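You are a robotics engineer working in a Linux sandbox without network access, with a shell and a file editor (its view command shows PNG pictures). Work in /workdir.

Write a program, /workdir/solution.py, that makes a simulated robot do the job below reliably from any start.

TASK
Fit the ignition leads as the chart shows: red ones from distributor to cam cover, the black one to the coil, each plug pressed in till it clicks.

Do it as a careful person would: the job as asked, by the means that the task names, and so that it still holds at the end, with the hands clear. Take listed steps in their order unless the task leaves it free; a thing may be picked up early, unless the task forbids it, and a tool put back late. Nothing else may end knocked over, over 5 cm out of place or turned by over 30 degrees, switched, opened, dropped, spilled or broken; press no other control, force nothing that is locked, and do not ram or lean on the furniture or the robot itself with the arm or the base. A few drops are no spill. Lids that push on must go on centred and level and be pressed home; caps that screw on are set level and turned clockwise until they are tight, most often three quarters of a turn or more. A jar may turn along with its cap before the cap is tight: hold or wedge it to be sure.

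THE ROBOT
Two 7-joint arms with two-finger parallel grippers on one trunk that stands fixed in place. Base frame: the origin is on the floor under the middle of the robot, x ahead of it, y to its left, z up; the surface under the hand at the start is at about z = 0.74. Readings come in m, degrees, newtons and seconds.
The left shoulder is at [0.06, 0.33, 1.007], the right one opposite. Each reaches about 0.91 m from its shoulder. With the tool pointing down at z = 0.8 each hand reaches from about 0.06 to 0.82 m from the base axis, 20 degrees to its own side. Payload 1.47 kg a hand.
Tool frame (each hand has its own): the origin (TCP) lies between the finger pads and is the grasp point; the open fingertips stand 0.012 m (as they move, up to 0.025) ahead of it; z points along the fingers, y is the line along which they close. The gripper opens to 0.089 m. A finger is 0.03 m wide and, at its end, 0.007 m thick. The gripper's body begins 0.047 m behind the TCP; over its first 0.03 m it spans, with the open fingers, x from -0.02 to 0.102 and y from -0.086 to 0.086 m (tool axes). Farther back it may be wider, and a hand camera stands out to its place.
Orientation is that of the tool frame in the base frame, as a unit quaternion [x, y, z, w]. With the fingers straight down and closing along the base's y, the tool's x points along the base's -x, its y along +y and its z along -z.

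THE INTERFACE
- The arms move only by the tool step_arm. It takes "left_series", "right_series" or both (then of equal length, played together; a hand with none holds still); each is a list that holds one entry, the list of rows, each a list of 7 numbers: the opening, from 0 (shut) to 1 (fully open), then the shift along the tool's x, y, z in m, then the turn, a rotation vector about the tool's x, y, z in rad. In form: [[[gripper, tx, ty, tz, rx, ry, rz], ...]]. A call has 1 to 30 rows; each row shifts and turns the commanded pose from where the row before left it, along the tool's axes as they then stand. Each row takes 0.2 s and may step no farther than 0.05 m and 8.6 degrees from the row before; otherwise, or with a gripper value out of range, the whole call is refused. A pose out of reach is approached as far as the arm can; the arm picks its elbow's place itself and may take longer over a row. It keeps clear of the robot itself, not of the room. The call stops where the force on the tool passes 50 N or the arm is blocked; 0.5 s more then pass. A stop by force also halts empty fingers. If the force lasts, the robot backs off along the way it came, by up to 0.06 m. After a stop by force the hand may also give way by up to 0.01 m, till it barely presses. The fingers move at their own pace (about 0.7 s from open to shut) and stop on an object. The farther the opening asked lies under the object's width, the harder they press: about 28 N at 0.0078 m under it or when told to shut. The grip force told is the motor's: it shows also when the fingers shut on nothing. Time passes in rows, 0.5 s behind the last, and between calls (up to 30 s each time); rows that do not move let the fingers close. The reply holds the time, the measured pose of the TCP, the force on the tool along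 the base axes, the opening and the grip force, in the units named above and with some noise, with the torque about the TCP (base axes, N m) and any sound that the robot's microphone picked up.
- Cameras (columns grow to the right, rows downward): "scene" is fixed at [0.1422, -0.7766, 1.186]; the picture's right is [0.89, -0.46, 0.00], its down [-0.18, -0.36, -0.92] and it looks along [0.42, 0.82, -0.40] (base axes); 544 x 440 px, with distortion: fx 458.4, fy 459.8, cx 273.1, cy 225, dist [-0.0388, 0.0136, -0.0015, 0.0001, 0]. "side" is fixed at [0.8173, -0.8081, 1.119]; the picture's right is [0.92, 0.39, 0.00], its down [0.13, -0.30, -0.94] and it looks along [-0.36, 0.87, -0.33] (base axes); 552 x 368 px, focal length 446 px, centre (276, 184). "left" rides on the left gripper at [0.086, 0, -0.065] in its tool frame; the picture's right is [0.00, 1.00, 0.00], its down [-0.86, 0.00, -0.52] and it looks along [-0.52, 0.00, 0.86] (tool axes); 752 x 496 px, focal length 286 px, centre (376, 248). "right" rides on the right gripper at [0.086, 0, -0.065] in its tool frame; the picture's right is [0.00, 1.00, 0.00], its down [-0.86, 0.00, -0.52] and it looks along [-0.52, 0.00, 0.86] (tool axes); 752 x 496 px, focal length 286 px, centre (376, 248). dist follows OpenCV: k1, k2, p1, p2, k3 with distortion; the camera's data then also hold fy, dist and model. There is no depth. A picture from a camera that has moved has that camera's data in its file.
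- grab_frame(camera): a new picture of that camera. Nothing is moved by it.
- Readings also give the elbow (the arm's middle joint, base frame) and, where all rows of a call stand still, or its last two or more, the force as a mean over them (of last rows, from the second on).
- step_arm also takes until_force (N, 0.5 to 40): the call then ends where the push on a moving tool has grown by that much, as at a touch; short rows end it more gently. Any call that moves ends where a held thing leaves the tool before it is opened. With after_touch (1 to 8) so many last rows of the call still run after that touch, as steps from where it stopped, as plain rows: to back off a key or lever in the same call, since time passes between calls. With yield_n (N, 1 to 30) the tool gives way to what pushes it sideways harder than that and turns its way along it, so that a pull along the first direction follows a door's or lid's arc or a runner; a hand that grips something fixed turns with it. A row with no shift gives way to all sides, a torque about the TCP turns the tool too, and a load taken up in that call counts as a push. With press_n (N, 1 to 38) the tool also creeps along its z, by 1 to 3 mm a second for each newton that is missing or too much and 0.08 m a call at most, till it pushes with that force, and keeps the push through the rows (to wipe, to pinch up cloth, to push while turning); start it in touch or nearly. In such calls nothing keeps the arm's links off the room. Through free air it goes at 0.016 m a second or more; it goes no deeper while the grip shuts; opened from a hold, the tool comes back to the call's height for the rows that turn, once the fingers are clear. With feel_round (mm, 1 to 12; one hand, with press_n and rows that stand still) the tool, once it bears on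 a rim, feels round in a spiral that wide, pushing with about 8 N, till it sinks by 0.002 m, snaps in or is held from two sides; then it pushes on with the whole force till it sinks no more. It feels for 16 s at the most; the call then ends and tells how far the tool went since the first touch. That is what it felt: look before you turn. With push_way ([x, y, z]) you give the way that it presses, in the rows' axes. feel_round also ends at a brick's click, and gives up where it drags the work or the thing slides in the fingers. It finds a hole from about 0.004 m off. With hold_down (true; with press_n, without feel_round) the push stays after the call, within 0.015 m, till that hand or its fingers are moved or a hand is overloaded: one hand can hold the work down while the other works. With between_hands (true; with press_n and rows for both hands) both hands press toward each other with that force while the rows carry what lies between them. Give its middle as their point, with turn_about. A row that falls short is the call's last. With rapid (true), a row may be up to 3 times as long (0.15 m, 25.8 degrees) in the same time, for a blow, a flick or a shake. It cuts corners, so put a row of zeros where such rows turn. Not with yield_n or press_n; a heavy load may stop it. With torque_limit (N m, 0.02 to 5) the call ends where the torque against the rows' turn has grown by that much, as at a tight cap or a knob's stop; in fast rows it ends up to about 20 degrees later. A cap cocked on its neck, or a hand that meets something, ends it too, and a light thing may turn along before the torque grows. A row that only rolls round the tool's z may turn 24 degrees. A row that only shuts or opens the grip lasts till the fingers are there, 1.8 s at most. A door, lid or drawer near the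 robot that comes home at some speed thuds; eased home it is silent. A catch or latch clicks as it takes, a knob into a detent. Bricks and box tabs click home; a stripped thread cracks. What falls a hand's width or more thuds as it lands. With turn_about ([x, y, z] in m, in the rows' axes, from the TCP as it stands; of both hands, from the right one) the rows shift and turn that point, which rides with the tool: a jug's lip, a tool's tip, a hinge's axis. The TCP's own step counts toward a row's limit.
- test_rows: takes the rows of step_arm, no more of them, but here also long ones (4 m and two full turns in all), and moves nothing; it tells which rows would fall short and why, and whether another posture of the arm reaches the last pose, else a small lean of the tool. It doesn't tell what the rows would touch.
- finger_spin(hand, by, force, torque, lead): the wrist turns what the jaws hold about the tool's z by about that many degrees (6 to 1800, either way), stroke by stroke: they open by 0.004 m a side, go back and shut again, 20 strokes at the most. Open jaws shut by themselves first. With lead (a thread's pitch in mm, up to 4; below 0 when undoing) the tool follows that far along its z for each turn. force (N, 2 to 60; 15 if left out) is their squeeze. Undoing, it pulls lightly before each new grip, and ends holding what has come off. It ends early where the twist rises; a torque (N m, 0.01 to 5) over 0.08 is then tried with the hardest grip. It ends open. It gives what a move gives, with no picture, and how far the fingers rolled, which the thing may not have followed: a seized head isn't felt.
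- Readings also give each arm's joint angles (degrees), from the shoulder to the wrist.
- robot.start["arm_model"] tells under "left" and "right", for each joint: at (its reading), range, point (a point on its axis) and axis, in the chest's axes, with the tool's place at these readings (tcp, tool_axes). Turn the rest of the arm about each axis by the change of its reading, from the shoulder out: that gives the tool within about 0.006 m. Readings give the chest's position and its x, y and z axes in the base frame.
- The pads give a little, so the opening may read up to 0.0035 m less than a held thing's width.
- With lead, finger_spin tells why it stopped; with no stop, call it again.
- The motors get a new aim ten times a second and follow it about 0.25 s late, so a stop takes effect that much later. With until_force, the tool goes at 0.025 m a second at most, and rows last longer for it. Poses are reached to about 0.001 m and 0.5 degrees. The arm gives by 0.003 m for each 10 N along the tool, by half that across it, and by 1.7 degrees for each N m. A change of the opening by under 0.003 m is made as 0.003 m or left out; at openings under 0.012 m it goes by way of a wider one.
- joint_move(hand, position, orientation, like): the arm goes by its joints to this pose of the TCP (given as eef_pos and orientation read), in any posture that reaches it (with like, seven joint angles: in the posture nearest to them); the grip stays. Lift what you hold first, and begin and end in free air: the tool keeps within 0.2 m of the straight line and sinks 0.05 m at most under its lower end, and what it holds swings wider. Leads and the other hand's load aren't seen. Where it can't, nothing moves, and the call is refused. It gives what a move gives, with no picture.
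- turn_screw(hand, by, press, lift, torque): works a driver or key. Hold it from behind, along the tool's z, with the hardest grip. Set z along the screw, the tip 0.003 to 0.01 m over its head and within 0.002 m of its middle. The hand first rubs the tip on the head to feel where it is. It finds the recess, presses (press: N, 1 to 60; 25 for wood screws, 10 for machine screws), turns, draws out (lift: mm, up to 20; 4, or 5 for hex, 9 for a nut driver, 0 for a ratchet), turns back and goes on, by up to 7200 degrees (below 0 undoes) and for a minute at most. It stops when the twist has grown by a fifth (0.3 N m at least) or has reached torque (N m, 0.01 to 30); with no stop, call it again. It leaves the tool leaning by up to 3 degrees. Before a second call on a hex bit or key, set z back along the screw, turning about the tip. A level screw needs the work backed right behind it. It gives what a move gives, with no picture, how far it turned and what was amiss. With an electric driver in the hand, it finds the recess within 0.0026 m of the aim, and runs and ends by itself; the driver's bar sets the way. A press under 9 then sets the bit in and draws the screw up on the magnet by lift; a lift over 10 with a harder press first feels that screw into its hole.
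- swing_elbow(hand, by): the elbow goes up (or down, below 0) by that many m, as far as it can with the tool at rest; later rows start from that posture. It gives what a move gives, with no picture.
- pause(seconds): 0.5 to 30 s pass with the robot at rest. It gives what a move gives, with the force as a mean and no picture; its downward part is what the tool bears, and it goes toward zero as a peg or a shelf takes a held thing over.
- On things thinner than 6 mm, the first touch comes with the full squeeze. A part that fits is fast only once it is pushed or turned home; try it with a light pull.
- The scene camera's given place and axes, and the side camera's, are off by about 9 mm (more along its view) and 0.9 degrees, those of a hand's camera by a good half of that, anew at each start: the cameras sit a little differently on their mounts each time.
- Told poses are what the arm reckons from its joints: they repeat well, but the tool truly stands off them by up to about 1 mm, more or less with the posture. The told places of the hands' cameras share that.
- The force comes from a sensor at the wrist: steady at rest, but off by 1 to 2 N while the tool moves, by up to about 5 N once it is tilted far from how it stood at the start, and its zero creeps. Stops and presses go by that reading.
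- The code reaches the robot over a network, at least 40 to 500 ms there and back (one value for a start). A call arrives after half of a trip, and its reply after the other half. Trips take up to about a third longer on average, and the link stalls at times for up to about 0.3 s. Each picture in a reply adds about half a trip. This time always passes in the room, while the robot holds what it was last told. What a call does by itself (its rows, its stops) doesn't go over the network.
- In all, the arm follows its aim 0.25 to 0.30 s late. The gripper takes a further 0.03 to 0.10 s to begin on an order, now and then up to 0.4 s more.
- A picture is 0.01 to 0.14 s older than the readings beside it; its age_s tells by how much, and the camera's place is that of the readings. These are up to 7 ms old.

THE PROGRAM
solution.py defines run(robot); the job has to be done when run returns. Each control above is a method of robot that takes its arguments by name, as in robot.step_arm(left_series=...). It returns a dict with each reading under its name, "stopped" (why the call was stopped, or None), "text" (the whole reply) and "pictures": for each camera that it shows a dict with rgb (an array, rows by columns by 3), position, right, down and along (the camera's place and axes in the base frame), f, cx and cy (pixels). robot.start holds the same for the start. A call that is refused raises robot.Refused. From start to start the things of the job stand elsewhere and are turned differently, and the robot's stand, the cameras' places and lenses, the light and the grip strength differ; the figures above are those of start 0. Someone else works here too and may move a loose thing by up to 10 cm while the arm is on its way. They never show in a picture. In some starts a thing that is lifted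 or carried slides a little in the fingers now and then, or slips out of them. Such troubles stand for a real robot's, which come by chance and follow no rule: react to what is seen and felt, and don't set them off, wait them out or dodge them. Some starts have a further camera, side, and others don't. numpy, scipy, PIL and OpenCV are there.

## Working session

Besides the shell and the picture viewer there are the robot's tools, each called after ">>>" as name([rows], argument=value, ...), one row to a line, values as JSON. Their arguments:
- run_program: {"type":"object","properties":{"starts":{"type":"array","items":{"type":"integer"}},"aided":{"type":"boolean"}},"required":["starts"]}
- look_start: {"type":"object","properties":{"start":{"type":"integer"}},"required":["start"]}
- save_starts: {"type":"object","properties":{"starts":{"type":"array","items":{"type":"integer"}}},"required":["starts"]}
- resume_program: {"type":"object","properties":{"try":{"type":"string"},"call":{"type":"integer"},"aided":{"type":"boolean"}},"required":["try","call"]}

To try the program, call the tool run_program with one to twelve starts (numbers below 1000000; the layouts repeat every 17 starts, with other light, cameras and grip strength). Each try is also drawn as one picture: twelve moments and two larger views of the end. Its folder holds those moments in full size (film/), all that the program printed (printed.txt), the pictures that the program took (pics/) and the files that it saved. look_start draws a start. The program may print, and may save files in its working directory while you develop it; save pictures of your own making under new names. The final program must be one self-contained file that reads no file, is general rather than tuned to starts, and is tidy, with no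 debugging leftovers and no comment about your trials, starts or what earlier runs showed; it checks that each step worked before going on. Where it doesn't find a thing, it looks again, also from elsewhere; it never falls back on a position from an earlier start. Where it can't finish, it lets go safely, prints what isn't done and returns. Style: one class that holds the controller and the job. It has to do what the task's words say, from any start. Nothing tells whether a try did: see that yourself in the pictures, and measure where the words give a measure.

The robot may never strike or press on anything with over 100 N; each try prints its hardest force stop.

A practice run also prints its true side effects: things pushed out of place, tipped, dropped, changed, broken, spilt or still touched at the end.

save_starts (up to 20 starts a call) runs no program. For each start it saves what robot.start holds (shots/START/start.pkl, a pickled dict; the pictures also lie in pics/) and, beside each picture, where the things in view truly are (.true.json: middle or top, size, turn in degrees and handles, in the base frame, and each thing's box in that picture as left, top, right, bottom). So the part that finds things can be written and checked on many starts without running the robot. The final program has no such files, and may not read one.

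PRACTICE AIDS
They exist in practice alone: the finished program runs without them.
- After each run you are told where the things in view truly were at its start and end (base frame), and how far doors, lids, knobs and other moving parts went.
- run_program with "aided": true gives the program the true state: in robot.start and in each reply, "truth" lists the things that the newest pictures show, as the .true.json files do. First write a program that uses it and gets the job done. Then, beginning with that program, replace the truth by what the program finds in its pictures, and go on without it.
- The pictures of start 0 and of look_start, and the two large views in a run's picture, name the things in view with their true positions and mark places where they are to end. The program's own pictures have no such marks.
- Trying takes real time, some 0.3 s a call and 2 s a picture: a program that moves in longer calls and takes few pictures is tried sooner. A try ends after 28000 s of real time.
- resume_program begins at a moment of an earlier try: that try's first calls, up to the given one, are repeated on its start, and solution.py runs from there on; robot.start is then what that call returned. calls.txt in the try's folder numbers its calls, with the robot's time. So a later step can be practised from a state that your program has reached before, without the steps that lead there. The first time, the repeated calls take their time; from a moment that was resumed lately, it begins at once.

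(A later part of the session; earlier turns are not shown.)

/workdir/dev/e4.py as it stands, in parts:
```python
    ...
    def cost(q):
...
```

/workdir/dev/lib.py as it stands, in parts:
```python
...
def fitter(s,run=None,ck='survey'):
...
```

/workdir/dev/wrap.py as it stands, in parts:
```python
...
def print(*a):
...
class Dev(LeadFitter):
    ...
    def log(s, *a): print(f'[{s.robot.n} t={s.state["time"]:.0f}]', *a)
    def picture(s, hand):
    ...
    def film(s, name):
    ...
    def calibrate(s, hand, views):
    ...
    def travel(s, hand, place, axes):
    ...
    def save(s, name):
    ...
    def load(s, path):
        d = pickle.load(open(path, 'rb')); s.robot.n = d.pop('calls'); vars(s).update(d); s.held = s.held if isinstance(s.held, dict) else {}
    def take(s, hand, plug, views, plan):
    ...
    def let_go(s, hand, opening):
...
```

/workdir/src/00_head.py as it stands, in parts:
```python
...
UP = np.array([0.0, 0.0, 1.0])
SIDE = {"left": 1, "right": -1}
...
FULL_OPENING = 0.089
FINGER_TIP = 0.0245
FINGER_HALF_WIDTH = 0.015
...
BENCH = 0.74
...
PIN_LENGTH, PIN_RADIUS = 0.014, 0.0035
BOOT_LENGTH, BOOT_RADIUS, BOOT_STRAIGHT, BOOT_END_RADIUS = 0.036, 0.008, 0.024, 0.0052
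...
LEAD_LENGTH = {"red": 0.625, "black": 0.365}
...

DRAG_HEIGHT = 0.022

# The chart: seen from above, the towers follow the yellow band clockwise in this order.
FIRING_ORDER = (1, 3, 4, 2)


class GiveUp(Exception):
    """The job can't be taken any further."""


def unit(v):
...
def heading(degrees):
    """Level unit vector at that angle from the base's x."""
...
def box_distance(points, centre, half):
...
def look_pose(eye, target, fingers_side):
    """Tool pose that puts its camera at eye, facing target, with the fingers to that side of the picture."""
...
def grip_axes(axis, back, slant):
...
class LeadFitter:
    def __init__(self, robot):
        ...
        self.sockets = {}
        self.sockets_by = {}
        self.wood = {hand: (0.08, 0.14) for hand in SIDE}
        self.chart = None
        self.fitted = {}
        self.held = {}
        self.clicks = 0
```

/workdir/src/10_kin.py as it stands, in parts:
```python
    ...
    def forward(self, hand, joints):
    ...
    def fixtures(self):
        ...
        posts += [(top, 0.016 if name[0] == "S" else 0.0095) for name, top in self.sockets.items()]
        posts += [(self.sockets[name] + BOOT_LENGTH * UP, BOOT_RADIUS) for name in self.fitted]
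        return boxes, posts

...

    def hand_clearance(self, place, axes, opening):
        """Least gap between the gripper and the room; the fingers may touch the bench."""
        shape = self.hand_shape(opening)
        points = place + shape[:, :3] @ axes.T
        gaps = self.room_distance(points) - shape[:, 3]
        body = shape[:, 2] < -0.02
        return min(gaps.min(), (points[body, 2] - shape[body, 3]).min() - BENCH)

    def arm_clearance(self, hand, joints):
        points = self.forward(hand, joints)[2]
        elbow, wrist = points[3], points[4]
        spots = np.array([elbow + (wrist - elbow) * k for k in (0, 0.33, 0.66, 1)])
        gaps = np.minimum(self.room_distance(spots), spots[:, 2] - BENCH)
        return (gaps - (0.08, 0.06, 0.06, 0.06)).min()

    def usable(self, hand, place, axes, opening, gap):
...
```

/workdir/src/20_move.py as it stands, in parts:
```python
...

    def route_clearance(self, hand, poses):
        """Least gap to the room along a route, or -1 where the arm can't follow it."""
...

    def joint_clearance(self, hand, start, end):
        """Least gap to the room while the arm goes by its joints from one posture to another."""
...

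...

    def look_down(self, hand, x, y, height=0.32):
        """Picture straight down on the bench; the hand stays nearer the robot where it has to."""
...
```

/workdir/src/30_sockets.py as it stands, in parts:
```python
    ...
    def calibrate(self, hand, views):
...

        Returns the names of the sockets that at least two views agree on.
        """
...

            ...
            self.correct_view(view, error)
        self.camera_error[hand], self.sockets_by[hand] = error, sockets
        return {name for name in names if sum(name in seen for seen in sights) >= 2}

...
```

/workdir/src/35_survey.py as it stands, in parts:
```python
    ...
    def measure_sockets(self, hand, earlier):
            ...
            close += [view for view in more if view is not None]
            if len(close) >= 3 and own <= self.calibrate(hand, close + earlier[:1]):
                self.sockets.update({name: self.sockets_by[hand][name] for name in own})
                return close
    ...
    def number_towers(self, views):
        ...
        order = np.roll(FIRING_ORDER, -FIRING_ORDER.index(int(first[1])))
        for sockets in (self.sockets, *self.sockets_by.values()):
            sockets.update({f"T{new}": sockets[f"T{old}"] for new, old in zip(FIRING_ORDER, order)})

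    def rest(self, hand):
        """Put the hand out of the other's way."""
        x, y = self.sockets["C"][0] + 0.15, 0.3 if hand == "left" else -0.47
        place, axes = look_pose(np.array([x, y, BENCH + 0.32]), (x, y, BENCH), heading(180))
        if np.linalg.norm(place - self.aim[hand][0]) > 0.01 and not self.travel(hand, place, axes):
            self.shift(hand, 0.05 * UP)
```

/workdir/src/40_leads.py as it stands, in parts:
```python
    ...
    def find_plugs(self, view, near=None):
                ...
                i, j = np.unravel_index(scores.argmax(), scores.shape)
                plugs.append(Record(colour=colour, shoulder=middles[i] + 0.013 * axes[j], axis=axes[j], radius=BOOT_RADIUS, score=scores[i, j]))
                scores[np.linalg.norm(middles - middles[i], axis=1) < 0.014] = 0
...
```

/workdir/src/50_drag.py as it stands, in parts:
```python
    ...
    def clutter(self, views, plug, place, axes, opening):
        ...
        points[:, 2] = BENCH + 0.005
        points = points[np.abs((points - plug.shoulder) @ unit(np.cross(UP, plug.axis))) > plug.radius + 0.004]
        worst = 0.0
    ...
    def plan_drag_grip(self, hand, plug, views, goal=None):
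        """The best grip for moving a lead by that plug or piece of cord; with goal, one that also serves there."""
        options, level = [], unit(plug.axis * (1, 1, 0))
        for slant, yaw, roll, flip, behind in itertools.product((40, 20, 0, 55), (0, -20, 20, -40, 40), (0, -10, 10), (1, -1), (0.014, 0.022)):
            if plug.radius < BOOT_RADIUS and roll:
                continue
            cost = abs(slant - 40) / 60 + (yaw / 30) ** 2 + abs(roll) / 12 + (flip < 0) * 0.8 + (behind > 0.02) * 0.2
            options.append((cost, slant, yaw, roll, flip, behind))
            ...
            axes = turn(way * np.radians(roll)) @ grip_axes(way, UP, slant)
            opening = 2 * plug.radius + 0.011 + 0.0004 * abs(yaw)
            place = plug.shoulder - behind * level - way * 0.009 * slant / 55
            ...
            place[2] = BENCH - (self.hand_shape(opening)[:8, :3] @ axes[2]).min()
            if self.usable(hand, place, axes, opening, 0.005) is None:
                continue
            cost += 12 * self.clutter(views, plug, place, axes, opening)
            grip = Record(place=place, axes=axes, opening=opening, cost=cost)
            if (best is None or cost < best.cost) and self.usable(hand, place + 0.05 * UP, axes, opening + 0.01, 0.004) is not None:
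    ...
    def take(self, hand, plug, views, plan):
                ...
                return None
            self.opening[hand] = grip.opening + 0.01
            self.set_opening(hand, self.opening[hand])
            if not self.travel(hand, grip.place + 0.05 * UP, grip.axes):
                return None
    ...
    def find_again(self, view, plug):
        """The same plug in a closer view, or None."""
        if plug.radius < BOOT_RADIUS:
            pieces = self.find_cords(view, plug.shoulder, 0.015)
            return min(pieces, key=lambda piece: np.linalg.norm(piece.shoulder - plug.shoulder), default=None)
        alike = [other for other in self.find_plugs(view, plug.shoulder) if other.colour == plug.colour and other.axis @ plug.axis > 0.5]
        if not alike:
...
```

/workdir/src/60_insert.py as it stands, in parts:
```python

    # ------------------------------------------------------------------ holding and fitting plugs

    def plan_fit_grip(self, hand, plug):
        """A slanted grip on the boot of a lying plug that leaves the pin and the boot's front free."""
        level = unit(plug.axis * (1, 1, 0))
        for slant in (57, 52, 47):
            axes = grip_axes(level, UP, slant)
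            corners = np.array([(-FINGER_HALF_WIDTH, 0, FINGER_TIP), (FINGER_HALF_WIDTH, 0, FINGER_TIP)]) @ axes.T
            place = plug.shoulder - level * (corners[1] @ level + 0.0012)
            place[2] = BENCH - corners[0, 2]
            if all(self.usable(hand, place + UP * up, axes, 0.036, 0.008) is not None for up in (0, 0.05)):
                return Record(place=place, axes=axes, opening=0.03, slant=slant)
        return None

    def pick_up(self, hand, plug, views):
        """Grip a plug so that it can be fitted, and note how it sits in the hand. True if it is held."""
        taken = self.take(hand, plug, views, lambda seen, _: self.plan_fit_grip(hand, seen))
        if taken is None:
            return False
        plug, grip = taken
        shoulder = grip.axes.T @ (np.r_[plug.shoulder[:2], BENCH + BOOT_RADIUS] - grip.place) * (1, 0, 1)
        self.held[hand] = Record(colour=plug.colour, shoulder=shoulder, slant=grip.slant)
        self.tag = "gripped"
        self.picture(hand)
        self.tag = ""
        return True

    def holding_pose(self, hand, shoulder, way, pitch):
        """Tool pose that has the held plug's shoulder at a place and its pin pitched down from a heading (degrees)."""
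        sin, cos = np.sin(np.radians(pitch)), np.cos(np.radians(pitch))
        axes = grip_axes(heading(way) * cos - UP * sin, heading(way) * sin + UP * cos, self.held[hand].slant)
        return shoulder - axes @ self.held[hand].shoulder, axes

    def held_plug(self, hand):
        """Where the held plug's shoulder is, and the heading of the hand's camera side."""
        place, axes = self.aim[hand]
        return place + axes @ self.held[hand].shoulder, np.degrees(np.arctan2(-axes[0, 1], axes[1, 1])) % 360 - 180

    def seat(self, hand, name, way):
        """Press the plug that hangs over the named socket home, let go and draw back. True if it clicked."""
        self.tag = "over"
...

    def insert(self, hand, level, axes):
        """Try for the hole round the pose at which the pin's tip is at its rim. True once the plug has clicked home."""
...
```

View /workdir/v/a.png

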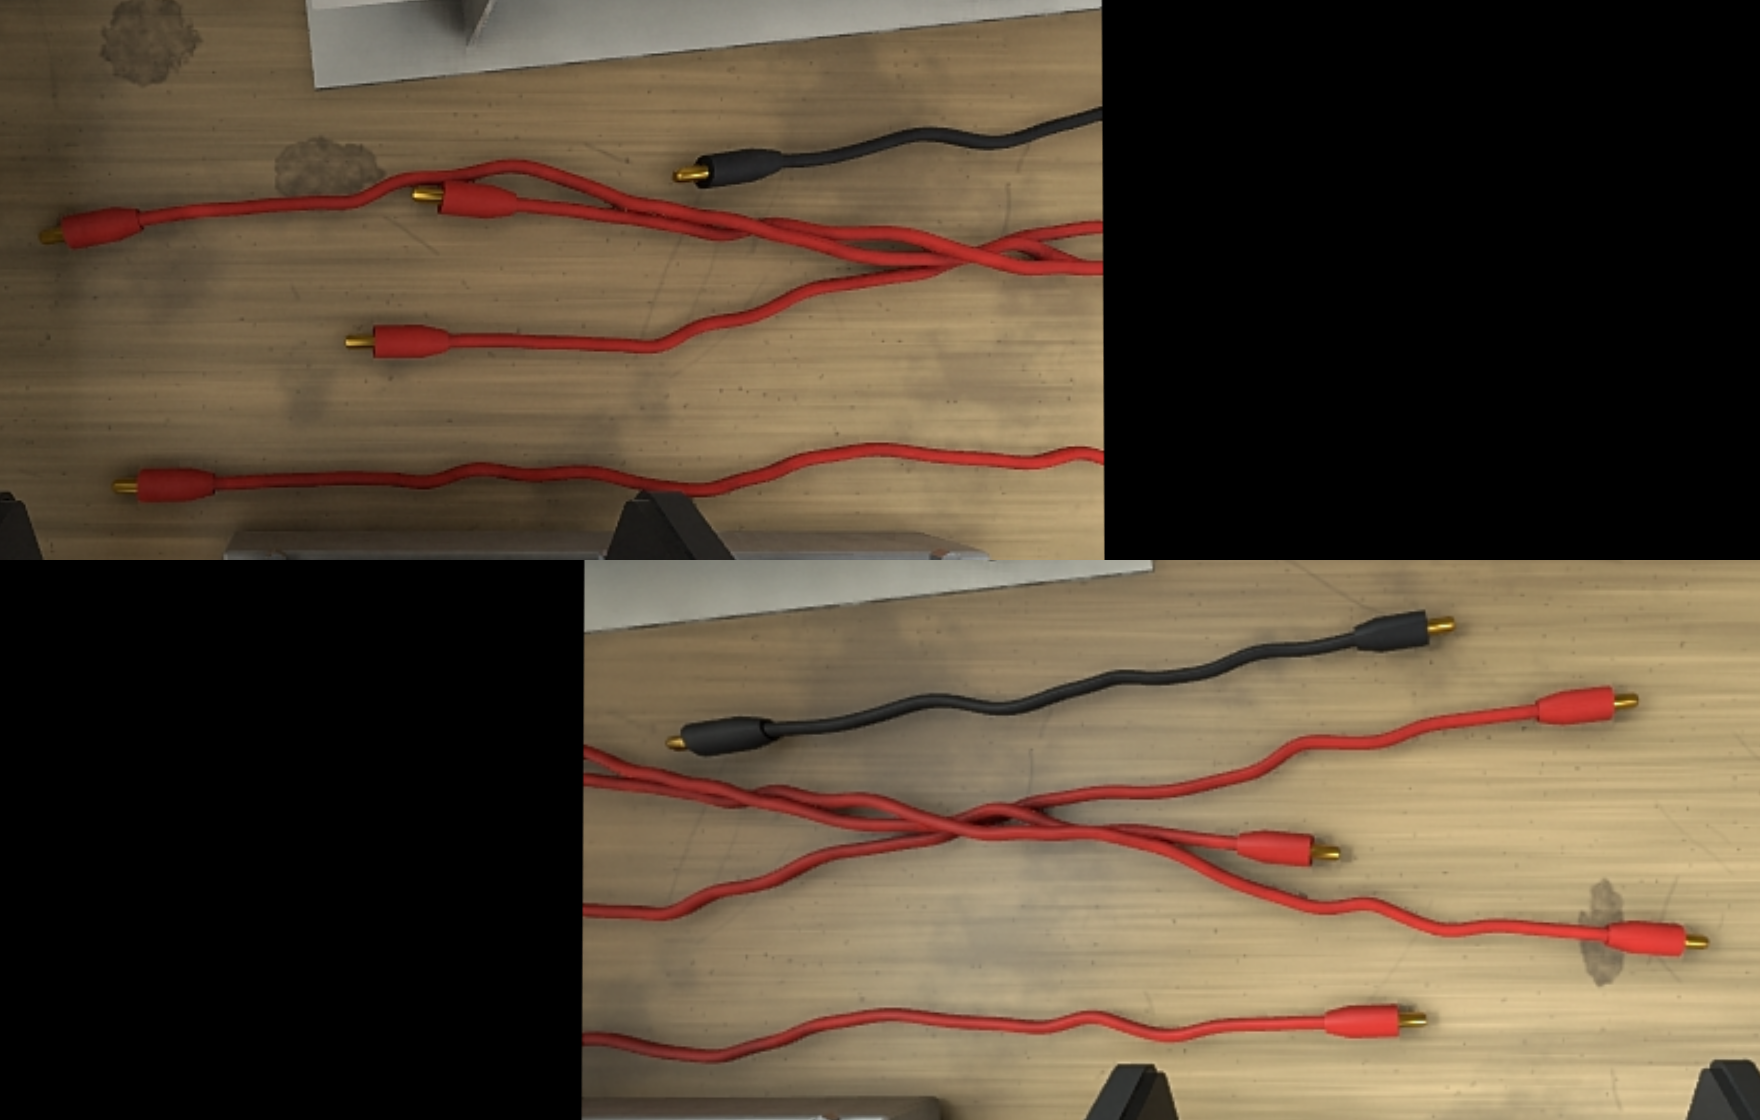

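View /workdir/v/b.png

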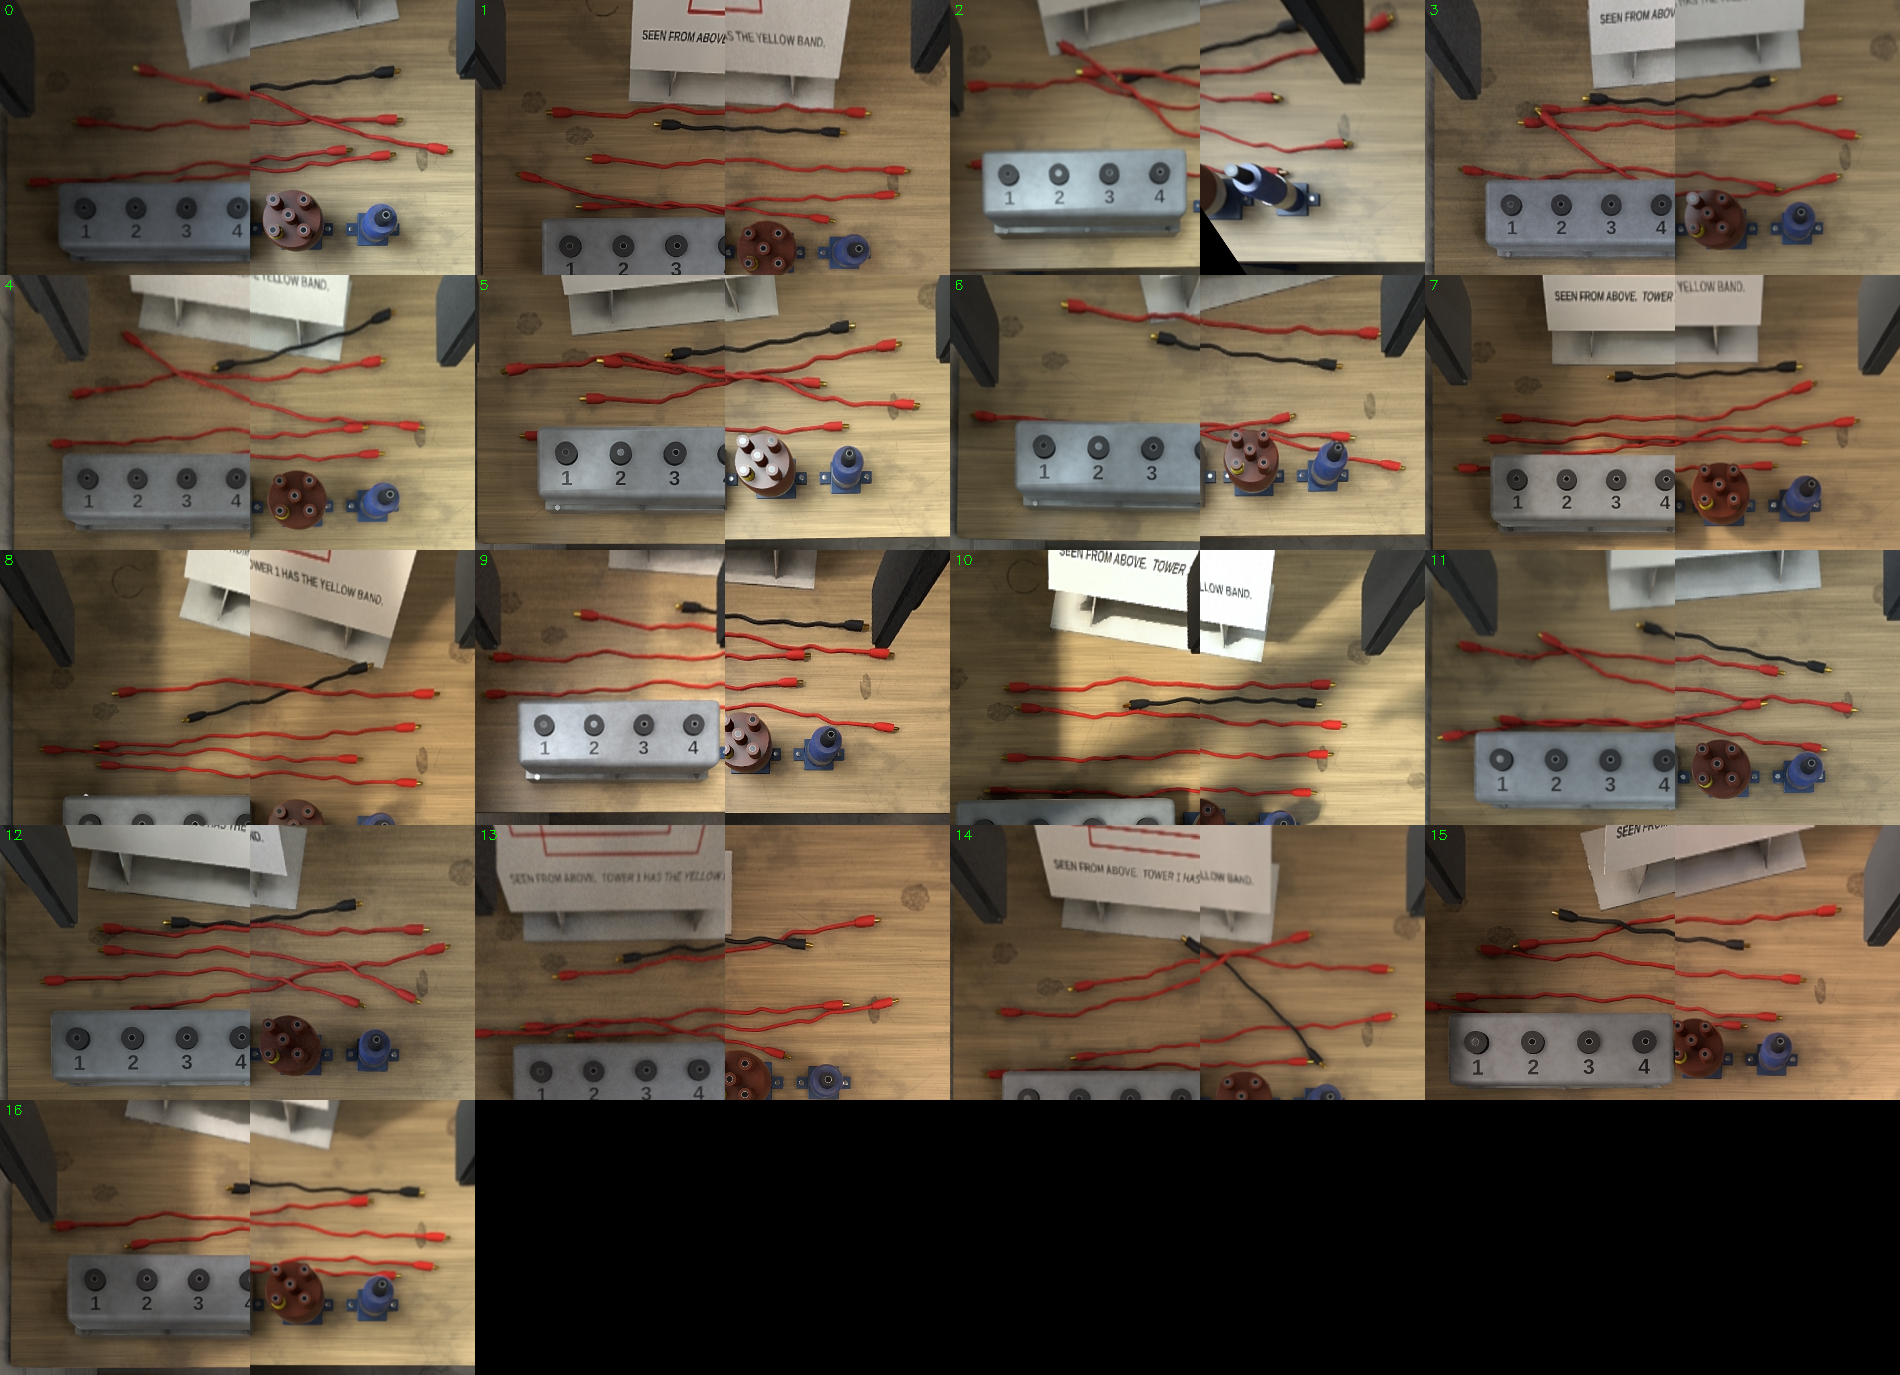

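```bash
cd /workdir && python3 - <<'E'
p='src/00_head.py'; s=open(p).read()
s=s.replace('''DRAG_HEIGHT = 0.022
''','''ARCH_HEIGHT = {"red": 0.25, "black": 0.16}

# Use of the bench: leads are parked to the right of LANE_END, their far plugs at YARD_END.
LANE_END, YARD_END = -0.36, -1.08
DRAG_HEIGHT = 0.022
''').replace('''FIRING_ORDER = (1, 3, 4, 2)
''','''FIRING_ORDER = (1, 3, 4, 2)
# Each lead with the socket that each hand fills. The hands come from behind the row, so the front towers go first.
LEADS = (("red", {"right": "T1", "left": "S1"}), ("red", {"right": "T2", "left": "S2"}),
         ("black", {"left": "C", "right": "coil"}),
         ("red", {"right": "T3", "left": "S3"}), ("red", {"right": "T4", "left": "S4"}))
''').replace("        self.sockets_by = {}\n","").replace("        self.fitted = {}\n","        self.fitted = []\n        self.parked = 0\n")
open(p,'w').write(s)

p='src/10_kin.py'; s=open(p).read()
s=s.replace("for name in self.fitted]\n        return boxes, posts","for _, ends in self.fitted for name in ends.values()]\n        return boxes, posts")
s=s.replace('''    def hand_clearance(self, place, axes, opening):
        """Least gap between the gripper and the room; the fingers may touch the bench."""''','''    def arch_distance(self, points):
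        """Distance from points to the space that the cords of the fitted leads arch through."""
        gaps = np.full(len(points), 1.0)
        for colour, ends in self.fitted:
            one, other = (self.sockets[name] for name in ends.values())
            half = np.abs(one - other) / 2 + (0.005, 0.01, ARCH_HEIGHT[colour] / 2)
            gaps = np.minimum(gaps, box_distance(points, (one + other) / 2 + half[2] * UP, half))
        return gaps

    def hand_clearance(self, place, axes, opening):
        """Least gap between the gripper and the room or the fitted leads; the fingers may touch the bench."""''')
s=s.replace("        gaps = self.room_distance(points) - shape[:, 3]\n","        gaps = np.minimum(self.room_distance(points), self.arch_distance(points)) - shape[:, 3]\n")
s=s.replace('''    def arm_clearance(self, hand, joints):
        points = self.forward(hand, joints)[2]
        elbow, wrist = points[3], points[4]
        spots = np.array([elbow + (wrist - elbow) * k for k in (0, 0.33, 0.66, 1)])
        gaps = np.minimum(self.room_distance(spots), spots[:, 2] - BENCH)
        return (gaps - (0.08, 0.06, 0.06, 0.06)).min()
''','''    def forearm(self, hand, joints):
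        points = self.forward(hand, joints)[2]
        return np.linspace(points[3], points[4], 7)

    def arm_clearance(self, hand, joints):
        spots = self.forearm(hand, joints)
        gaps = np.minimum(self.room_distance(spots), spots[:, 2] - BENCH)
        return min(gaps[0] - 0.08, gaps.min() - 0.06)

    def arch_touch(self, hand, joints):
        """How far the forearm dips into the arches, which give way to it."""
        return max(0.05 - self.arch_distance(self.forearm(hand, joints)).min(), 0.0)
''')
open(p,'w').write(s)

p='src/20_move.py'; s=open(p).read()
s=s[:s.index('    def route_clearance')]+s[s.index('    def joint_clearance'):]
s=s.replace("def look_down(self, hand, x, y, height=0.32):","def look_down(self, hand, x, y, height=0.39):")
open(p,'w').write(s)

p='src/30_sockets.py'; s=open(p).read()
s=s.replace("Returns the names of the sockets that at least two views agree on.","Returns the places of the sockets that at least two views agree on.")
s=s.replace('''        self.camera_error[hand], self.sockets_by[hand] = error, sockets
        return {name for name in names if sum(name in seen for seen in sights) >= 2}''','''        self.camera_error[hand] = error
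        return {name: sockets[name] for name in names if sum(name in seen for seen in sights) >= 2}''')
open(p,'w').write(s)

p='src/35_survey.py'; s=open(p).read()
s=s.replace('''            if len(close) >= 3 and own <= self.calibrate(hand, close + earlier[:1]):
                self.sockets.update({name: self.sockets_by[hand][name] for name in own})''','''            measured = self.calibrate(hand, close + earlier[:1]) if len(close) >= 3 else {}
            if own <= set(measured):
                self.sockets.update({name: measured[name] for name in own})''')
s=s.replace('''        for sockets in (self.sockets, *self.sockets_by.values()):
            sockets.update({f"T{new}": sockets[f"T{old}"] for new, old in zip(FIRING_ORDER, order)})''','''        self.sockets.update({f"T{new}": self.sockets[f"T{old}"] for new, old in zip(FIRING_ORDER, order)})''')
s=s[:s.index('    def rest(self')]+'''    def rest(self, hand):
        """Put the hand out of the other's way, with its camera over its end of the lane."""
        x, y, _ = self.sockets["C"] + (0.13, 0.4 if hand == "left" else -0.33, 0)
        place, axes = look_pose(np.array([x, y, BENCH + 0.39]), (x, y, BENCH), heading(180))
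        if np.linalg.norm(place - self.aim[hand][0]) > 0.01 and not self.travel(hand, place, axes):
            self.shift(hand, 0.05 * UP)
            self.travel(hand, place, axes)
        if self.opening[hand] < FULL_OPENING:
            self.set_opening(hand, FULL_OPENING)
'''
open(p,'w').write(s)

p='src/40_leads.py'; s=open(p).read()
s=s.replace(", radius=BOOT_RADIUS","")
open(p,'w').write(s)

p='src/50_drag.py'; s=open(p).read()
s=s.replace("> plug.radius + 0.004]","> BOOT_RADIUS + 0.004]")
s=s.replace('''by that plug or piece of cord;''','''by that plug;''')
s=s.replace('''(0, -10, 10), (1, -1), (0.014, 0.022)):
            if plug.radius < BOOT_RADIUS and roll:
                continue
''','''(0, -10, 10, -20, 20), (1, -1), (0.014, 0.022)):
''').replace("opening = 2 * plug.radius + 0.011","opening = 2 * BOOT_RADIUS + 0.011")
s=s.replace('''            if self.usable(hand, place, axes, opening, 0.005) is None:
                continue
            cost += 12 * self.clutter(views, plug, place, axes, opening)
''','''            joints = self.usable(hand, place, axes, opening, 0.005)
            if joints is None:
                continue
            cost += 12 * self.clutter(views, plug, place, axes, opening) + 25 * self.arch_touch(hand, joints)
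''')
s=s.replace('''        if plug.radius < BOOT_RADIUS:
            pieces = self.find_cords(view, plug.shoulder, 0.015)
            return min(pieces, key=lambda piece: np.linalg.norm(piece.shoulder - plug.shoulder), default=None)
''','')
s=s.replace('''            self.opening[hand] = grip.opening + 0.01
            self.set_opening(hand, self.opening[hand])
''','''            self.set_opening(hand, grip.opening + 0.01)
''')
open(p,'w').write(s)

p='src/60_insert.py'; s=open(p).read()
tail=s[s.index('    def insert(self'):]
s='''
    # ------------------------------------------------------------------ holding and fitting plugs

    def plan_fit_grip(self, hand, plug):
        """A slanted grip on the boot of a lying plug that leaves the pin and the boot's front free.

        The black lead is too short for both hands to lean over it, so the hand for the coil stands nearly upright.
        """
        level = unit(plug.axis * (1, 1, 0))
        for slant in (20,) if (hand, plug.colour) == ("right", "black") else (57, 52, 47):
            axes = grip_axes(level, UP, slant)
            corners = np.array([(-FINGER_HALF_WIDTH, 0, FINGER_TIP), (FINGER_HALF_WIDTH, 0, FINGER_TIP)]) @ axes.T
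            place = plug.shoulder - level * (corners[1] @ level + 0.0012)
            place[2] = BENCH - corners[0, 2]
            if all(self.usable(hand, place + UP * up, axes, 0.036, 0.008) is not None for up in (0, 0.05)):
                return Record(place=place, axes=axes, opening=0.03, slant=slant)
        return None

    def pick_up(self, hand, plug, views):
        """Grip a plug so that it can be fitted, and note how it sits in the hand. True if it is held."""
        taken = self.take(hand, plug, views, lambda seen, _: self.plan_fit_grip(hand, seen))
        if taken is None:
            return False
        plug, grip = taken
        if abs(self.state[hand + "_opening"] - 2 * BOOT_RADIUS) > 0.0025:
            self.let_go(hand, grip.opening)
            return False
        shoulder = np.r_[plug.shoulder[:2], BENCH + BOOT_RADIUS]
        self.held[hand] = Record(colour=plug.colour, shoulder=grip.axes.T @ (shoulder - grip.place) * (1, 0, 1), slant=grip.slant,
                                 lay=(shoulder, np.degrees(np.arctan2(plug.axis[1], plug.axis[0]))))
        self.tag = "gripped"
        self.picture(hand)
        self.tag = ""
        return True

    def holding_pose(self, hand, shoulder, way, pitch):
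        """Tool pose that has the held plug's shoulder at a place and its pin pitched down from a heading (degrees)."""
        sin, cos = np.sin(np.radians(pitch)), np.cos(np.radians(pitch))
        axes = grip_axes(heading(way) * cos - UP * sin, heading(way) * sin + UP * cos, self.held[hand].slant)
        return shoulder - axes @ self.held[hand].shoulder, axes

    def carry(self, stops):
        """Take the held plugs through stops, each (shoulder, heading, pitch) per hand. True if none was lost."""
        poses = [{hand: self.holding_pose(hand, *stop[hand]) for hand in stop if hand in self.held} for stop in stops]
        arrived = self.play(poses, step=0.025, angle=6)
        return arrived and all(self.holding(hand) for hand in self.held)

    def plan_carry(self, colour, ends):
        """Stops that stand both plugs up, so that the cord rises into an arch, and bring them over their sockets."""
        cord = LEAD_LENGTH[colour] - 2 * BOOT_LENGTH
        over = {hand: self.sockets[name] + (PIN_LENGTH + HOVER) * UP for hand, name in ends.items()}
        start = np.mean([self.held[hand].lay[0] for hand in ends], axis=0)
        end = np.mean(list(over.values()), axis=0) + (0.11, 0, 0)
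        stops = []
        for share, height, turned, pitch in ((0.1, 0.05, 0.0, 45), (0.6, 0.11, 0.3, 62), (1.0, 0.15, 0.75, 75)):
            ways = {hand: 90 * SIDE[hand] * (1 - turned) + self.hand_way(hand, name) * turned for hand, name in ends.items()}
            bend = np.arccos(np.cos(np.radians(pitch)) * np.mean(np.abs(np.sin(np.radians(list(ways.values()))))))
            span = 0.96 * cord * np.sin(bend) / bend + 2 * BOOT_LENGTH * np.cos(bend)
            middle = np.r_[(start + (end - start) * share)[:2], BENCH + height]
            stops.append({hand: (middle + (0, SIDE[hand] * span / 2, 0), ways[hand], pitch) for hand in ends})
        for behind, pitch in ((0.07, 82), (0.0, 90)):
            stops.append({hand: (over[hand] + (behind, 0, 0), self.hand_way(hand, name), pitch) for hand, name in ends.items()})
        return stops

    @staticmethod
    def hand_way(hand, name):
        """Heading from a socket to the hand that fills it: behind the row, and a little to the hand's own side."""
        return {"coil": -45, "C": 30}.get(name, 15 * SIDE[hand])

    def seat(self, hand, name):
        """Press the plug that hangs over the named socket home. True if it clicked."""
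        self.tag = "over"
        view, socket = self.picture(hand), self.sockets[name]
        self.tag = ""
        pixel = self.sight_sockets(view, self.sockets, 0.005).get(name)
        if pixel is not None:
            ray = view.axes @ np.r_[(pixel - view.centre) / view.f, 1]
            socket = view.place + ray * (socket[2] - view.place[2]) / ray[2]
        self.log("seat", name, (socket - self.sockets[name]) * 1000)
        return self.insert(hand, *self.holding_pose(hand, socket + PIN_LENGTH * UP, self.hand_way(hand, name), 90))

    def withdraw(self, ends):
        """Let go of the fitted plugs and draw both hands back from under the arch."""
        self.opening.update({hand: 0.024 for hand in ends})
        self.play([{hand: self.aim[hand] for hand in ends}])
        self.held.clear()
        stops = [{hand: (self.aim[hand][0] + heading(self.hand_way(hand, name)) * out + UP * up, self.aim[hand][1])
                  for hand, name in ends.items()} for out, up in ((0.012, 0.012), (0.07, 0.03), (0.1, 0.05))]
        self.play(stops, step=0.02)

'''+tail
open(p,'w').write(s)
p='src/00_head.py'; s=open(p).read()
s=s.replace("DRAG_HEIGHT = 0.022\n","DRAG_HEIGHT = 0.022\nHOVER = 0.045\n")
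open(p,'w').write(s)
E
cat > src/70_job.py <<'E'

    # ------------------------------------------------------------------ sorting the leads on the bench

    def lane(self, y):
        """A place on the line behind the row along which a lead is laid out before it is fitted."""
        row = self.sockets["C"][0]
        return np.array([min(row + 0.18, max(row + 0.15, 0.6)), y, BENCH + BOOT_RADIUS])

    def plugs_in(self, views):
        """The loose plugs in the views, each once and as the nearest view shows it."""
        plugs = []
        for view in views:
            for plug in self.find_plugs(view):
                plug.views, plug.range = [view], np.linalg.norm(plug.shoulder - view.place)
                plugs.append(plug)
        single = []
        for plug in sorted(plugs, key=lambda plug: plug.range):
            if all(other.views[0] is plug.views[0] or np.linalg.norm(other.shoulder - plug.shoulder) > 0.015 for other in single):
                single.append(plug)
        return single

    def scan(self, spots=()):
        """The loose plugs that both hands see from their rests, and the right one from further spots (from the row, y)."""
        for hand in SIDE:
            self.rest(hand)
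        views = [self.picture(hand) for hand in SIDE]
        self.find_chart(views)
        views += [self.look_down("right", self.sockets["C"][0] + x, y, 0.34) for x, y in spots]
        plugs = self.plugs_in([view for view in views if view is not None])
        self.log("scan", [(plug.colour[0], *plug.shoulder[:2].round(3).tolist(), round(float(np.degrees(np.arctan2(plug.axis[1], plug.axis[0]))))) for plug in plugs])
        return plugs

    def best_drag(self, options):
        """The (hand, plug) that is easiest to grip, of options (hand, plug, extra cost), or None."""
        grips = [(self.plan_drag_grip(hand, plug, plug.views), hand, plug, extra) for hand, plug, extra in options]
        self.log("options", [(hand, plug.shoulder[:2].round(3).tolist(), grip and round(float(grip.cost), 1)) for grip, hand, plug, _ in grips])
        costs = [(grip.cost + extra, hand, plug) for grip, hand, plug, extra in grips if grip is not None]
        return min(costs, key=lambda cost: cost[0])[1:] if costs else None

    def park(self, plug):
        """Pull a lead by its right plug out of the lane, and lay it beside the others on the free bench to the right."""
        row = self.sockets["C"][0]
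        gate = np.array([np.clip(plug.shoulder[0], row + 0.1, row + 0.2), min(plug.shoulder[1], self.sockets["coil"][1]) - 0.15, 0])
        end = np.array([max(row - 0.07, 0.27) + 0.04 * (self.parked % 5), YARD_END, 0])
        route = [(gate, heading(-90)), ((gate + 3 * end) / 4 - (0.02, 0, 0), heading(-85)), (end, heading(-80))]
        self.parked += self.drag("right", plug, plug.views, route)

    def advance(self, hand, plug, y):
        """Pull a lead by its left plug along the lane, up to y."""
        entry = np.clip(plug.shoulder[1] + 0.08, self.sockets["coil"][1] - 0.1, y)
        self.drag(hand, plug, plug.views, [(self.lane(entry), heading(85)), (self.lane(y), heading(90))], must_arrive=hand == "left")

    def lay_out(self, colour):
        """Get one lead of that colour to lie straight and alone in the lane; returns its left plug."""
        goal = self.sockets["C"][1] + (0.44 if colour == "red" else 0.31)
        handover, spots = self.sockets["C"][1] + 0.17, ()
        for _ in range(30):
            plugs = self.scan(spots)
            inside = [plug for plug in plugs if plug.shoulder[1] > LANE_END]
            heads = [plug for plug in plugs if plug.axis[1] > 0.2]
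            head = max((plug for plug in heads if plug.colour == colour), key=lambda plug: plug.shoulder[1], default=None)
            tail = self.mate(head, plugs) if head else None
            strays = [plug for plug in inside if plug is not head and plug is not tail]
            if strays:
                tails = [plug for plug in plugs if plug.axis[1] <= 0.2 and plug.shoulder[1] > YARD_END + 0.25]
                choice = self.best_drag([("right", plug, 12 * plug.shoulder[0] - 3 * (plug.colour != colour)) for plug in tails])
                if choice is not None:
                    self.park(choice[1])
                else:
                    choice = self.best_drag([(hand, plug, 0) for plug in inside for hand in SIDE if plug.axis[1] > 0.2])
                    if choice is not None:
                        self.advance(*choice, min(choice[1].shoulder[1] + 0.2, goal + 0.05))
            elif head is None or head.shoulder[1] < handover - 0.06:
                choice = self.best_drag([("right", plug, -12 * plug.shoulder[0] - 100 * (plug.shoulder[1] > LANE_END))
                                         for plug in heads if plug.colour == colour])
                if choice is not None:
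                    self.advance(*choice, handover)
            elif head.shoulder[1] < goal - 0.04 or self.plan_fit_grip("left", head) is None:
                choice = "left"
                self.advance("left", head, goal)
            elif tail is not None and self.plan_fit_grip("right", tail) is None:
                choice = "right"
                self.drag("right", tail, tail.views, [(self.lane(head.shoulder[1] - LEAD_LENGTH[colour] + 0.005), heading(-90))])
            else:
                return head
            spots = ((0.03, -0.65), (0.12, -0.2)) if choice is None else ()
        raise GiveUp(f"no {colour} lead could be laid out")

    @staticmethod
    def mate(head, plugs):
        """The plug at the other end of a lead that lies about straight, or None."""
        def misfit(plug):
            return abs(np.linalg.norm(head.shoulder - plug.shoulder) - LEAD_LENGTH[head.colour] + 0.01)

        tails = [plug for plug in plugs if plug.colour == head.colour and plug.axis[1] < 0 and misfit(plug) < 0.05]
        return min(tails, key=misfit, default=None)

    # ------------------------------------------------------------------ the job

    def take_both_ends(self, colour):
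        """Grip the laid-out lead with the left hand, tilt that out of the way, and grip the other end with the right."""
        head = self.lay_out(colour)
        if not self.pick_up("left", head, head.views):
            return False
        head.shoulder, way = self.held["left"].lay
        if not self.carry([{"left": (head.shoulder + 0.02 * UP, way, 0)}, {"left": (head.shoulder + 0.035 * UP, 90, 45)}]):
            return False
        tail = self.mate(head, self.plugs_in([self.picture("right")]))
        if tail is None or not self.pick_up("right", tail, tail.views):
            return False
        shoulder, way = self.held["right"].lay
        return self.carry([{"right": (shoulder + (0, 0.008, 0.02), way, 0)}])

    def fit_lead(self, colour, ends):
        assert self.take_both_ends(colour)
        self.film("both")
        self.save("both" + ends["left"])
        stops = self.plan_carry(colour, ends)
        assert self.carry(stops)
        self.film("over")
        for hand, name in ends.items():
            assert self.seat(hand, name)
        self.withdraw(ends)
        self.fitted.append((colour, ends))
        for hand in SIDE:
            self.rest(hand)
        self.film("done")
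        self.save(ends["left"])
E
python3 - <<'E'
p='/workdir/dev/wrap.py'; s=open(p).read()
s=s.replace("; s.held = s.held if isinstance(s.held, dict) else {}","")
open(p,'w').write(s)
E
cat > dev/m_a.py <<'E'
def run(robot):
    F = Dev(robot)
    try:
        if not F.stage:
            F.survey(); F.save('survey')
        for lead in LEADS[len(F.fitted):]:
            F.fit_lead(*lead)
        print('ALL DONE')
    except Exception:
        print(traceback.format_exc())
E
./build.sh dev/m_a.py
cat > dev/t14.py <<'E'
exec(open('/workdir/dev/lib.py').read())
def body(F,hand,place,axes,j):
    sh=F.hand_shape(0.016); pts=place+sh[:,:3]@axes.T; fa=F.forearm(hand,j)
    return np.vstack([pts,fa]),np.r_[sh[:,3],np.full(len(fa),0.055)]
for s in (0,5,10,14):
    F=fitter(s,'011','parked'); F.fitted=[]; F.held={}; C=F.sockets['C']; print('start',s,C)
    for h in SIDE:
        x,y,_=C+(0.13,0.4 if h=='left' else -0.33,0); pl,ax=look_pose(np.array([x,y,BENCH+0.39]),(x,y,BENCH),heading(180))
        F.fitted=list(LEADS); j=F.posture(h,pl,ax); print('  rest',h,round(F.hand_clearance(pl,ax,0.089),3),j is not None and (np.degrees(j).round(0),round(F.arch_touch(h,j),3))); F.fitted=[]
    for colour,ends in LEADS:
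        goal=C[1]+(0.44 if colour=='red' else 0.31); js={}; last={}
        g=F.plan_drag_grip('left',Record(shoulder=F.lane(C[1]+0.17),axis=heading(90)),[],(F.lane(goal),heading(90)))
        txt=f'  {ends} L drag cost {g and round(g.cost,2)} z {g and g.axes[:,2].round(2)}'
        for h,y in (('left',goal),('right',goal-LEAD_LENGTH[colour]+0.015)):
            p=Record(colour=colour,shoulder=F.lane(y),axis=heading(90*SIDE[h])); g=F.plan_fit_grip(h,p)
            F.held[h]=Record(shoulder=g.axes.T@(p.shoulder-g.place)*(1,0,1),slant=g.slant,lay=(p.shoulder,90*SIDE[h]))
            js[h]=F.posture(h,g.place,g.axes); last[h]=(g.place,g.axes); txt+=f' {h} slant {g.slant} touch {F.arch_touch(h,js[h]):.3f}'
        print(txt)
        last['left']=F.holding_pose('left',F.lane(goal)+0.035*UP,90,45)
        stops=F.plan_carry(colour,ends); stops.append({h:(F.sockets[n],F.hand_way(h,n),90) for h,n in ends.items()})
        out=[]
        for st in stops:
            worst=[1,1,1]; ps={h:F.between(last[h],F.holding_pose(h,*st[h]),9,999,5) for h in SIDE}
            for k in range(5):
                B=[]
                for h in SIDE:
                    j=F.inverse(h,*ps[h][k],js[h])
                    if j is None: print('     NO IK',h,st[h]); j=js[h]
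                    js[h]=j; B.append(body(F,h,*ps[h][k],j)); sv=F.fitted; F.fitted=[]
                    worst[h=='right']=min(worst[h=='right'],F.hand_clearance(*ps[h][k],0.016),F.arm_clearance(h,j)+0.05); F.fitted=sv
                worst[2]=min(worst[2],(np.linalg.norm(B[0][0][:,None]-B[1][0],axis=-1)-B[0][1][:,None]-B[1][1]).min())
            last={h:ps[h][-1] for h in SIDE}; out.append('/'.join(str(int(w*1000)) for w in worst))
        print('      ',out,{h:np.degrees(js[h]).round(0) for h in SIDE})
        F.fitted.append((colour,ends))
E
python3 dev/t14.py
```

```text
1241 solution.py
start 0 [ 0.4194 -0.1047  0.84  ]
  rest left -0.019 (array([  5., -26.,  -0., 144.,  -5.,  31.,   9.]), 0.0)
  rest right 0.128 (array([-15., -23.,   0., 141.,  14.,  33., -25.]), 0.0)
  {'right': 'T1', 'left': 'S1'} L drag cost 0.0 z [ 0.    0.64 -0.77] left slant 57 touch 0.000 right slant 57 touch 0.000
       ['57/49/244', '28/86/332', '30/81/300', '66/70/271', '60/60/272', '3/1/276'] {'left': array([ -2.,  17.,   3., 112.,   8.,  83.,  13.]), 'right': array([ 20.,  19.,   5., 110.,  19.,  78.,  31.])}
  {'right': 'T2', 'left': 'S2'} L drag cost 1.66 z [ 0.    0.34 -0.94] left slant 57 touch 0.060 right slant 57 touch 0.011
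       ['58/49/244', '62/98/332', '64/87/300', '78/70/235', '60/60/236', '3/3/240'] {'left': array([  6.,  18.,   4., 111.,  12.,  82.,  20.]), 'right': array([ 15.,  16.,   4., 114.,  17.,  79.,  27.])}
  {'left': 'C', 'right': 'coil'} L drag cost 1.66 z [ 0.    0.34 -0.94] left slant 57 touch 0.062 right slant 20 touch 0.033
       ['63/60/122', '65/94/196', '68/100/176', '77/80/100', '60/60/102', '3/1/109'] {'left': array([32., 34.,  6., 89., 28., 73., 56.]), 'right': array([-15.,  37.,   4., 100.,  32., 105.,  25.])}
  {'right': 'T3', 'left': 'S3'} L drag cost 1.66 z [ 0.    0.34 -0.94] left slant 57 touch 0.060 right slant 57 touch 0.050
       ['58/49/244', '67/101/332', '76/107/300', '78/89/110', '60/60/111', '3/9/115'] {'left': array([ 14.,  21.,   4., 106.,  16.,  81.,  27.]), 'right': array([18., 26.,  5., 99., 18., 82., 31.])}
  {'right': 'T4', 'left': 'S4'} L drag cost 1.66 z [ 0.    0.34 -0.94] left slant 57 touch 0.060 right slant 57 touch 0.050
       ['59/49/244', '67/99/332', '76/109/300', '78/89/75', '60/60/76', '3/9/80'] {'left': array([21., 26.,  5., 99., 19., 81., 34.]), 'right': array([ 14.,  24.,   4., 103.,  16.,  82.,  27.])}
start 5 [ 0.469  -0.1054  0.84  ]
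  rest left -0.019 (array([  5., -16.,  -0., 135.,  -5.,  30.,   8.]), 0.0)
  rest right 0.127 (array([-14., -13.,   0., 132.,  13.,  31., -23.]), 0.0)
  {'right': 'T1', 'left': 'S1'} L drag cost 0.33 z [ 0.    0.34 -0.94] left slant 57 touch 0.000 right slant 57 touch 0.000
       ['39/49/244', '29/76/332', '31/74/300', '67/70/273', '60/60/274', '3/1/278'] {'left': array([-3., 26.,  4., 99.,  7., 87., 14.]), 'right': array([17., 27.,  5., 98., 17., 83., 31.])}
  {'right': 'T2', 'left': 'S2'} L drag cost 1.9 z [ 0.22  0.6  -0.77] left slant 57 touch 0.054 right slant 57 touch 0.029
       ['39/49/244', '47/79/332', '55/84/300', '78/70/237', '60/60/238', '3/3/242'] {'left': array([ 5., 27.,  4., 97., 11., 86., 20.]), 'right': array([ 13.,  25.,   5., 101.,  15.,  83.,  27.])}
  {'left': 'C', 'right': 'coil'} L drag cost 1.9 z [ 0.22  0.6  -0.77] left slant 57 touch 0.056 right slant 20 touch 0.060
       ['39/42/122', '48/76/196', '59/91/176', '77/80/100', '60/60/102', '3/1/109'] {'left': array([30., 43.,  6., 75., 26., 79., 56.]), 'right': array([-14.,  45.,   5.,  85.,  33., 110.,  29.])}
  {'right': 'T3', 'left': 'S3'} L drag cost 1.9 z [ 0.22  0.6  -0.77] left slant 57 touch 0.054 right slant 57 touch 0.054
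       ['39/49/244', '50/81/332', '67/104/300', '78/89/111', '60/60/112', '3/9/116'] {'left': array([12., 30.,  5., 93., 14., 86., 27.]), 'right': array([16., 35.,  5., 85., 16., 88., 31.])}
  {'right': 'T4', 'left': 'S4'} L drag cost 1.9 z [ 0.22  0.6  -0.77] left slant 57 touch 0.054 right slant 57 touch 0.054
       ['39/49/244', '50/80/332', '67/100/300', '78/89/75', '60/60/76', '3/9/80'] {'left': array([19., 35.,  6., 85., 17., 87., 34.]), 'right': array([12., 33.,  5., 89., 14., 87., 28.])}
start 10 [ 0.3197 -0.0049  0.8401]
  rest left -0.019 (array([-14., -48.,   0., 157.,  11.,  42., -20.]), 0.0)
  rest right 0.127 (array([ -1., -50.,   0., 158.,   1.,  41.,  -2.]), 0.0)
  {'right': 'T1', 'left': 'S1'} L drag cost 0.0 z [ 0.    0.64 -0.77] left slant 57 touch 0.000 right slant 57 touch 0.000
       ['58/49/244', '28/85/332', '31/80/300', '67/70/272', '60/60/273', '3/1/277'] {'left': array([-12.,   2.,  -2., 132.,   1.,  79.,   1.]), 'right': array([ 37.,  13.,   3., 119.,  28.,  70.,  41.])}
  {'right': 'T2', 'left': 'S2'} L drag cost 0.68 z [ 0.    0.34 -0.94] left slant 57 touch 0.026 right slant 57 touch 0.000
       ['58/49/244', '63/98/332', '63/86/300', '78/70/236', '60/60/237', '3/3/241'] {'left': array([ -1.,  -0.,  -1., 134.,   7.,  78.,   9.]), 'right': array([ 33.,   9.,   3., 125.,  26.,  71.,  37.])}
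  {'left': 'C', 'right': 'coil'} L drag cost 0.68 z [ 0.    0.34 -0.94] left slant 57 touch 0.027 right slant 20 touch 0.002
       ['63/60/122', '65/94/196', '68/99/176', '77/80/100', '60/60/102', '3/1/109'] {'left': array([ 33.,   9.,   2., 124.,  33.,  65.,  47.]), 'right': array([ -2.,  21.,   3., 127.,  42.,  93.,  23.])}
  {'right': 'T3', 'left': 'S3'} L drag cost 0.68 z [ 0.    0.34 -0.94] left slant 57 touch 0.026 right slant 57 touch 0.013
       ['59/49/244', '67/101/332', '76/107/300', '78/89/111', '60/60/112', '3/9/116'] {'left': array([  9.,   0.,   0., 134.,  13.,  77.,  17.]), 'right': array([ 34.,  19.,   3., 110.,  26.,  74.,  40.])}
  {'right': 'T4', 'left': 'S4'} L drag cost 0.85 z [-0.22  0.6  -0.77] left slant 57 touch 0.029 right slant 57 touch 0.013
       ['59/49/244', '67/99/332', '76/109/300', '78/89/75', '60/60/76', '3/9/80'] {'left': array([ 19.,   4.,   1., 130.,  19.,  75.,  25.]), 'right': array([ 31.,  15.,   2., 116.,  24.,  74.,  36.])}
start 14 [ 0.3205 -0.1057  0.84  ]
  rest left -0.019 (array([  8., -50.,  -0., 158.,  -6.,  41.,  11.]), 0.0)
  rest right 0.128 (array([-22., -45.,   0., 155.,  17.,  42., -31.]), 0.0)
  {'right': 'T1', 'left': 'S1'} L drag cost 0.0 z [ 0.    0.64 -0.77] left slant 57 touch 0.000 right slant 57 touch 0.000
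       ['58/49/244', '29/85/332', '31/80/300', '67/70/273', '60/60/274', '3/1/278'] {'left': array([  2.,  -0.,  -1., 135.,   8.,  78.,  11.]), 'right': array([ 28.,   4.,   1., 131.,  24.,  72.,  32.])}
  {'right': 'T2', 'left': 'S2'} L drag cost 0.85 z [ 0.    0.64 -0.77] left slant 57 touch 0.025 right slant 57 touch 0.000
       ['59/49/244', '64/98/332', '64/86/300', '78/70/238', '60/60/239', '3/3/243'] {'left': array([ 12.,   1.,  -0., 133.,  14.,  76.,  19.]), 'right': array([ 23.,   0.,   1., 134.,  21.,  73.,  28.])}
  {'left': 'C', 'right': 'coil'} L drag cost 0.85 z [ 0.    0.64 -0.77] left slant 57 touch 0.037 right slant 20 touch 0.011
       ['65/60/122', '66/94/196', '69/100/176', '77/80/100', '60/60/102', '3/1/108'] {'left': array([ 41.,  20.,   4., 110.,  34.,  64.,  55.]), 'right': array([-14.,  22.,   1., 124.,  30.,  99.,  18.])}
  {'right': 'T3', 'left': 'S3'} L drag cost 0.85 z [ 0.    0.64 -0.77] left slant 57 touch 0.025 right slant 57 touch 0.025
       ['59/49/244', '68/101/332', '77/106/300', '78/89/113', '60/60/114', '3/9/118'] {'left': array([ 21.,   5.,   1., 129.,  20.,  75.,  27.]), 'right': array([ 25.,  10.,   1., 122.,  22.,  75.,  31.])}
  {'right': 'T4', 'left': 'S4'} L drag cost 0.88 z [ 0.    0.34 -0.94] left slant 57 touch 0.025 right slant 57 touch 0.025
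       ['60/49/244', '68/99/332', '77/109/300', '78/89/78', '60/60/79', '3/9/83'] {'left': array([ 29.,  11.,   2., 122.,  24.,  73.,  34.]), 'right': array([ 21.,   7.,   1., 126.,  20.,  75.,  27.])}
```

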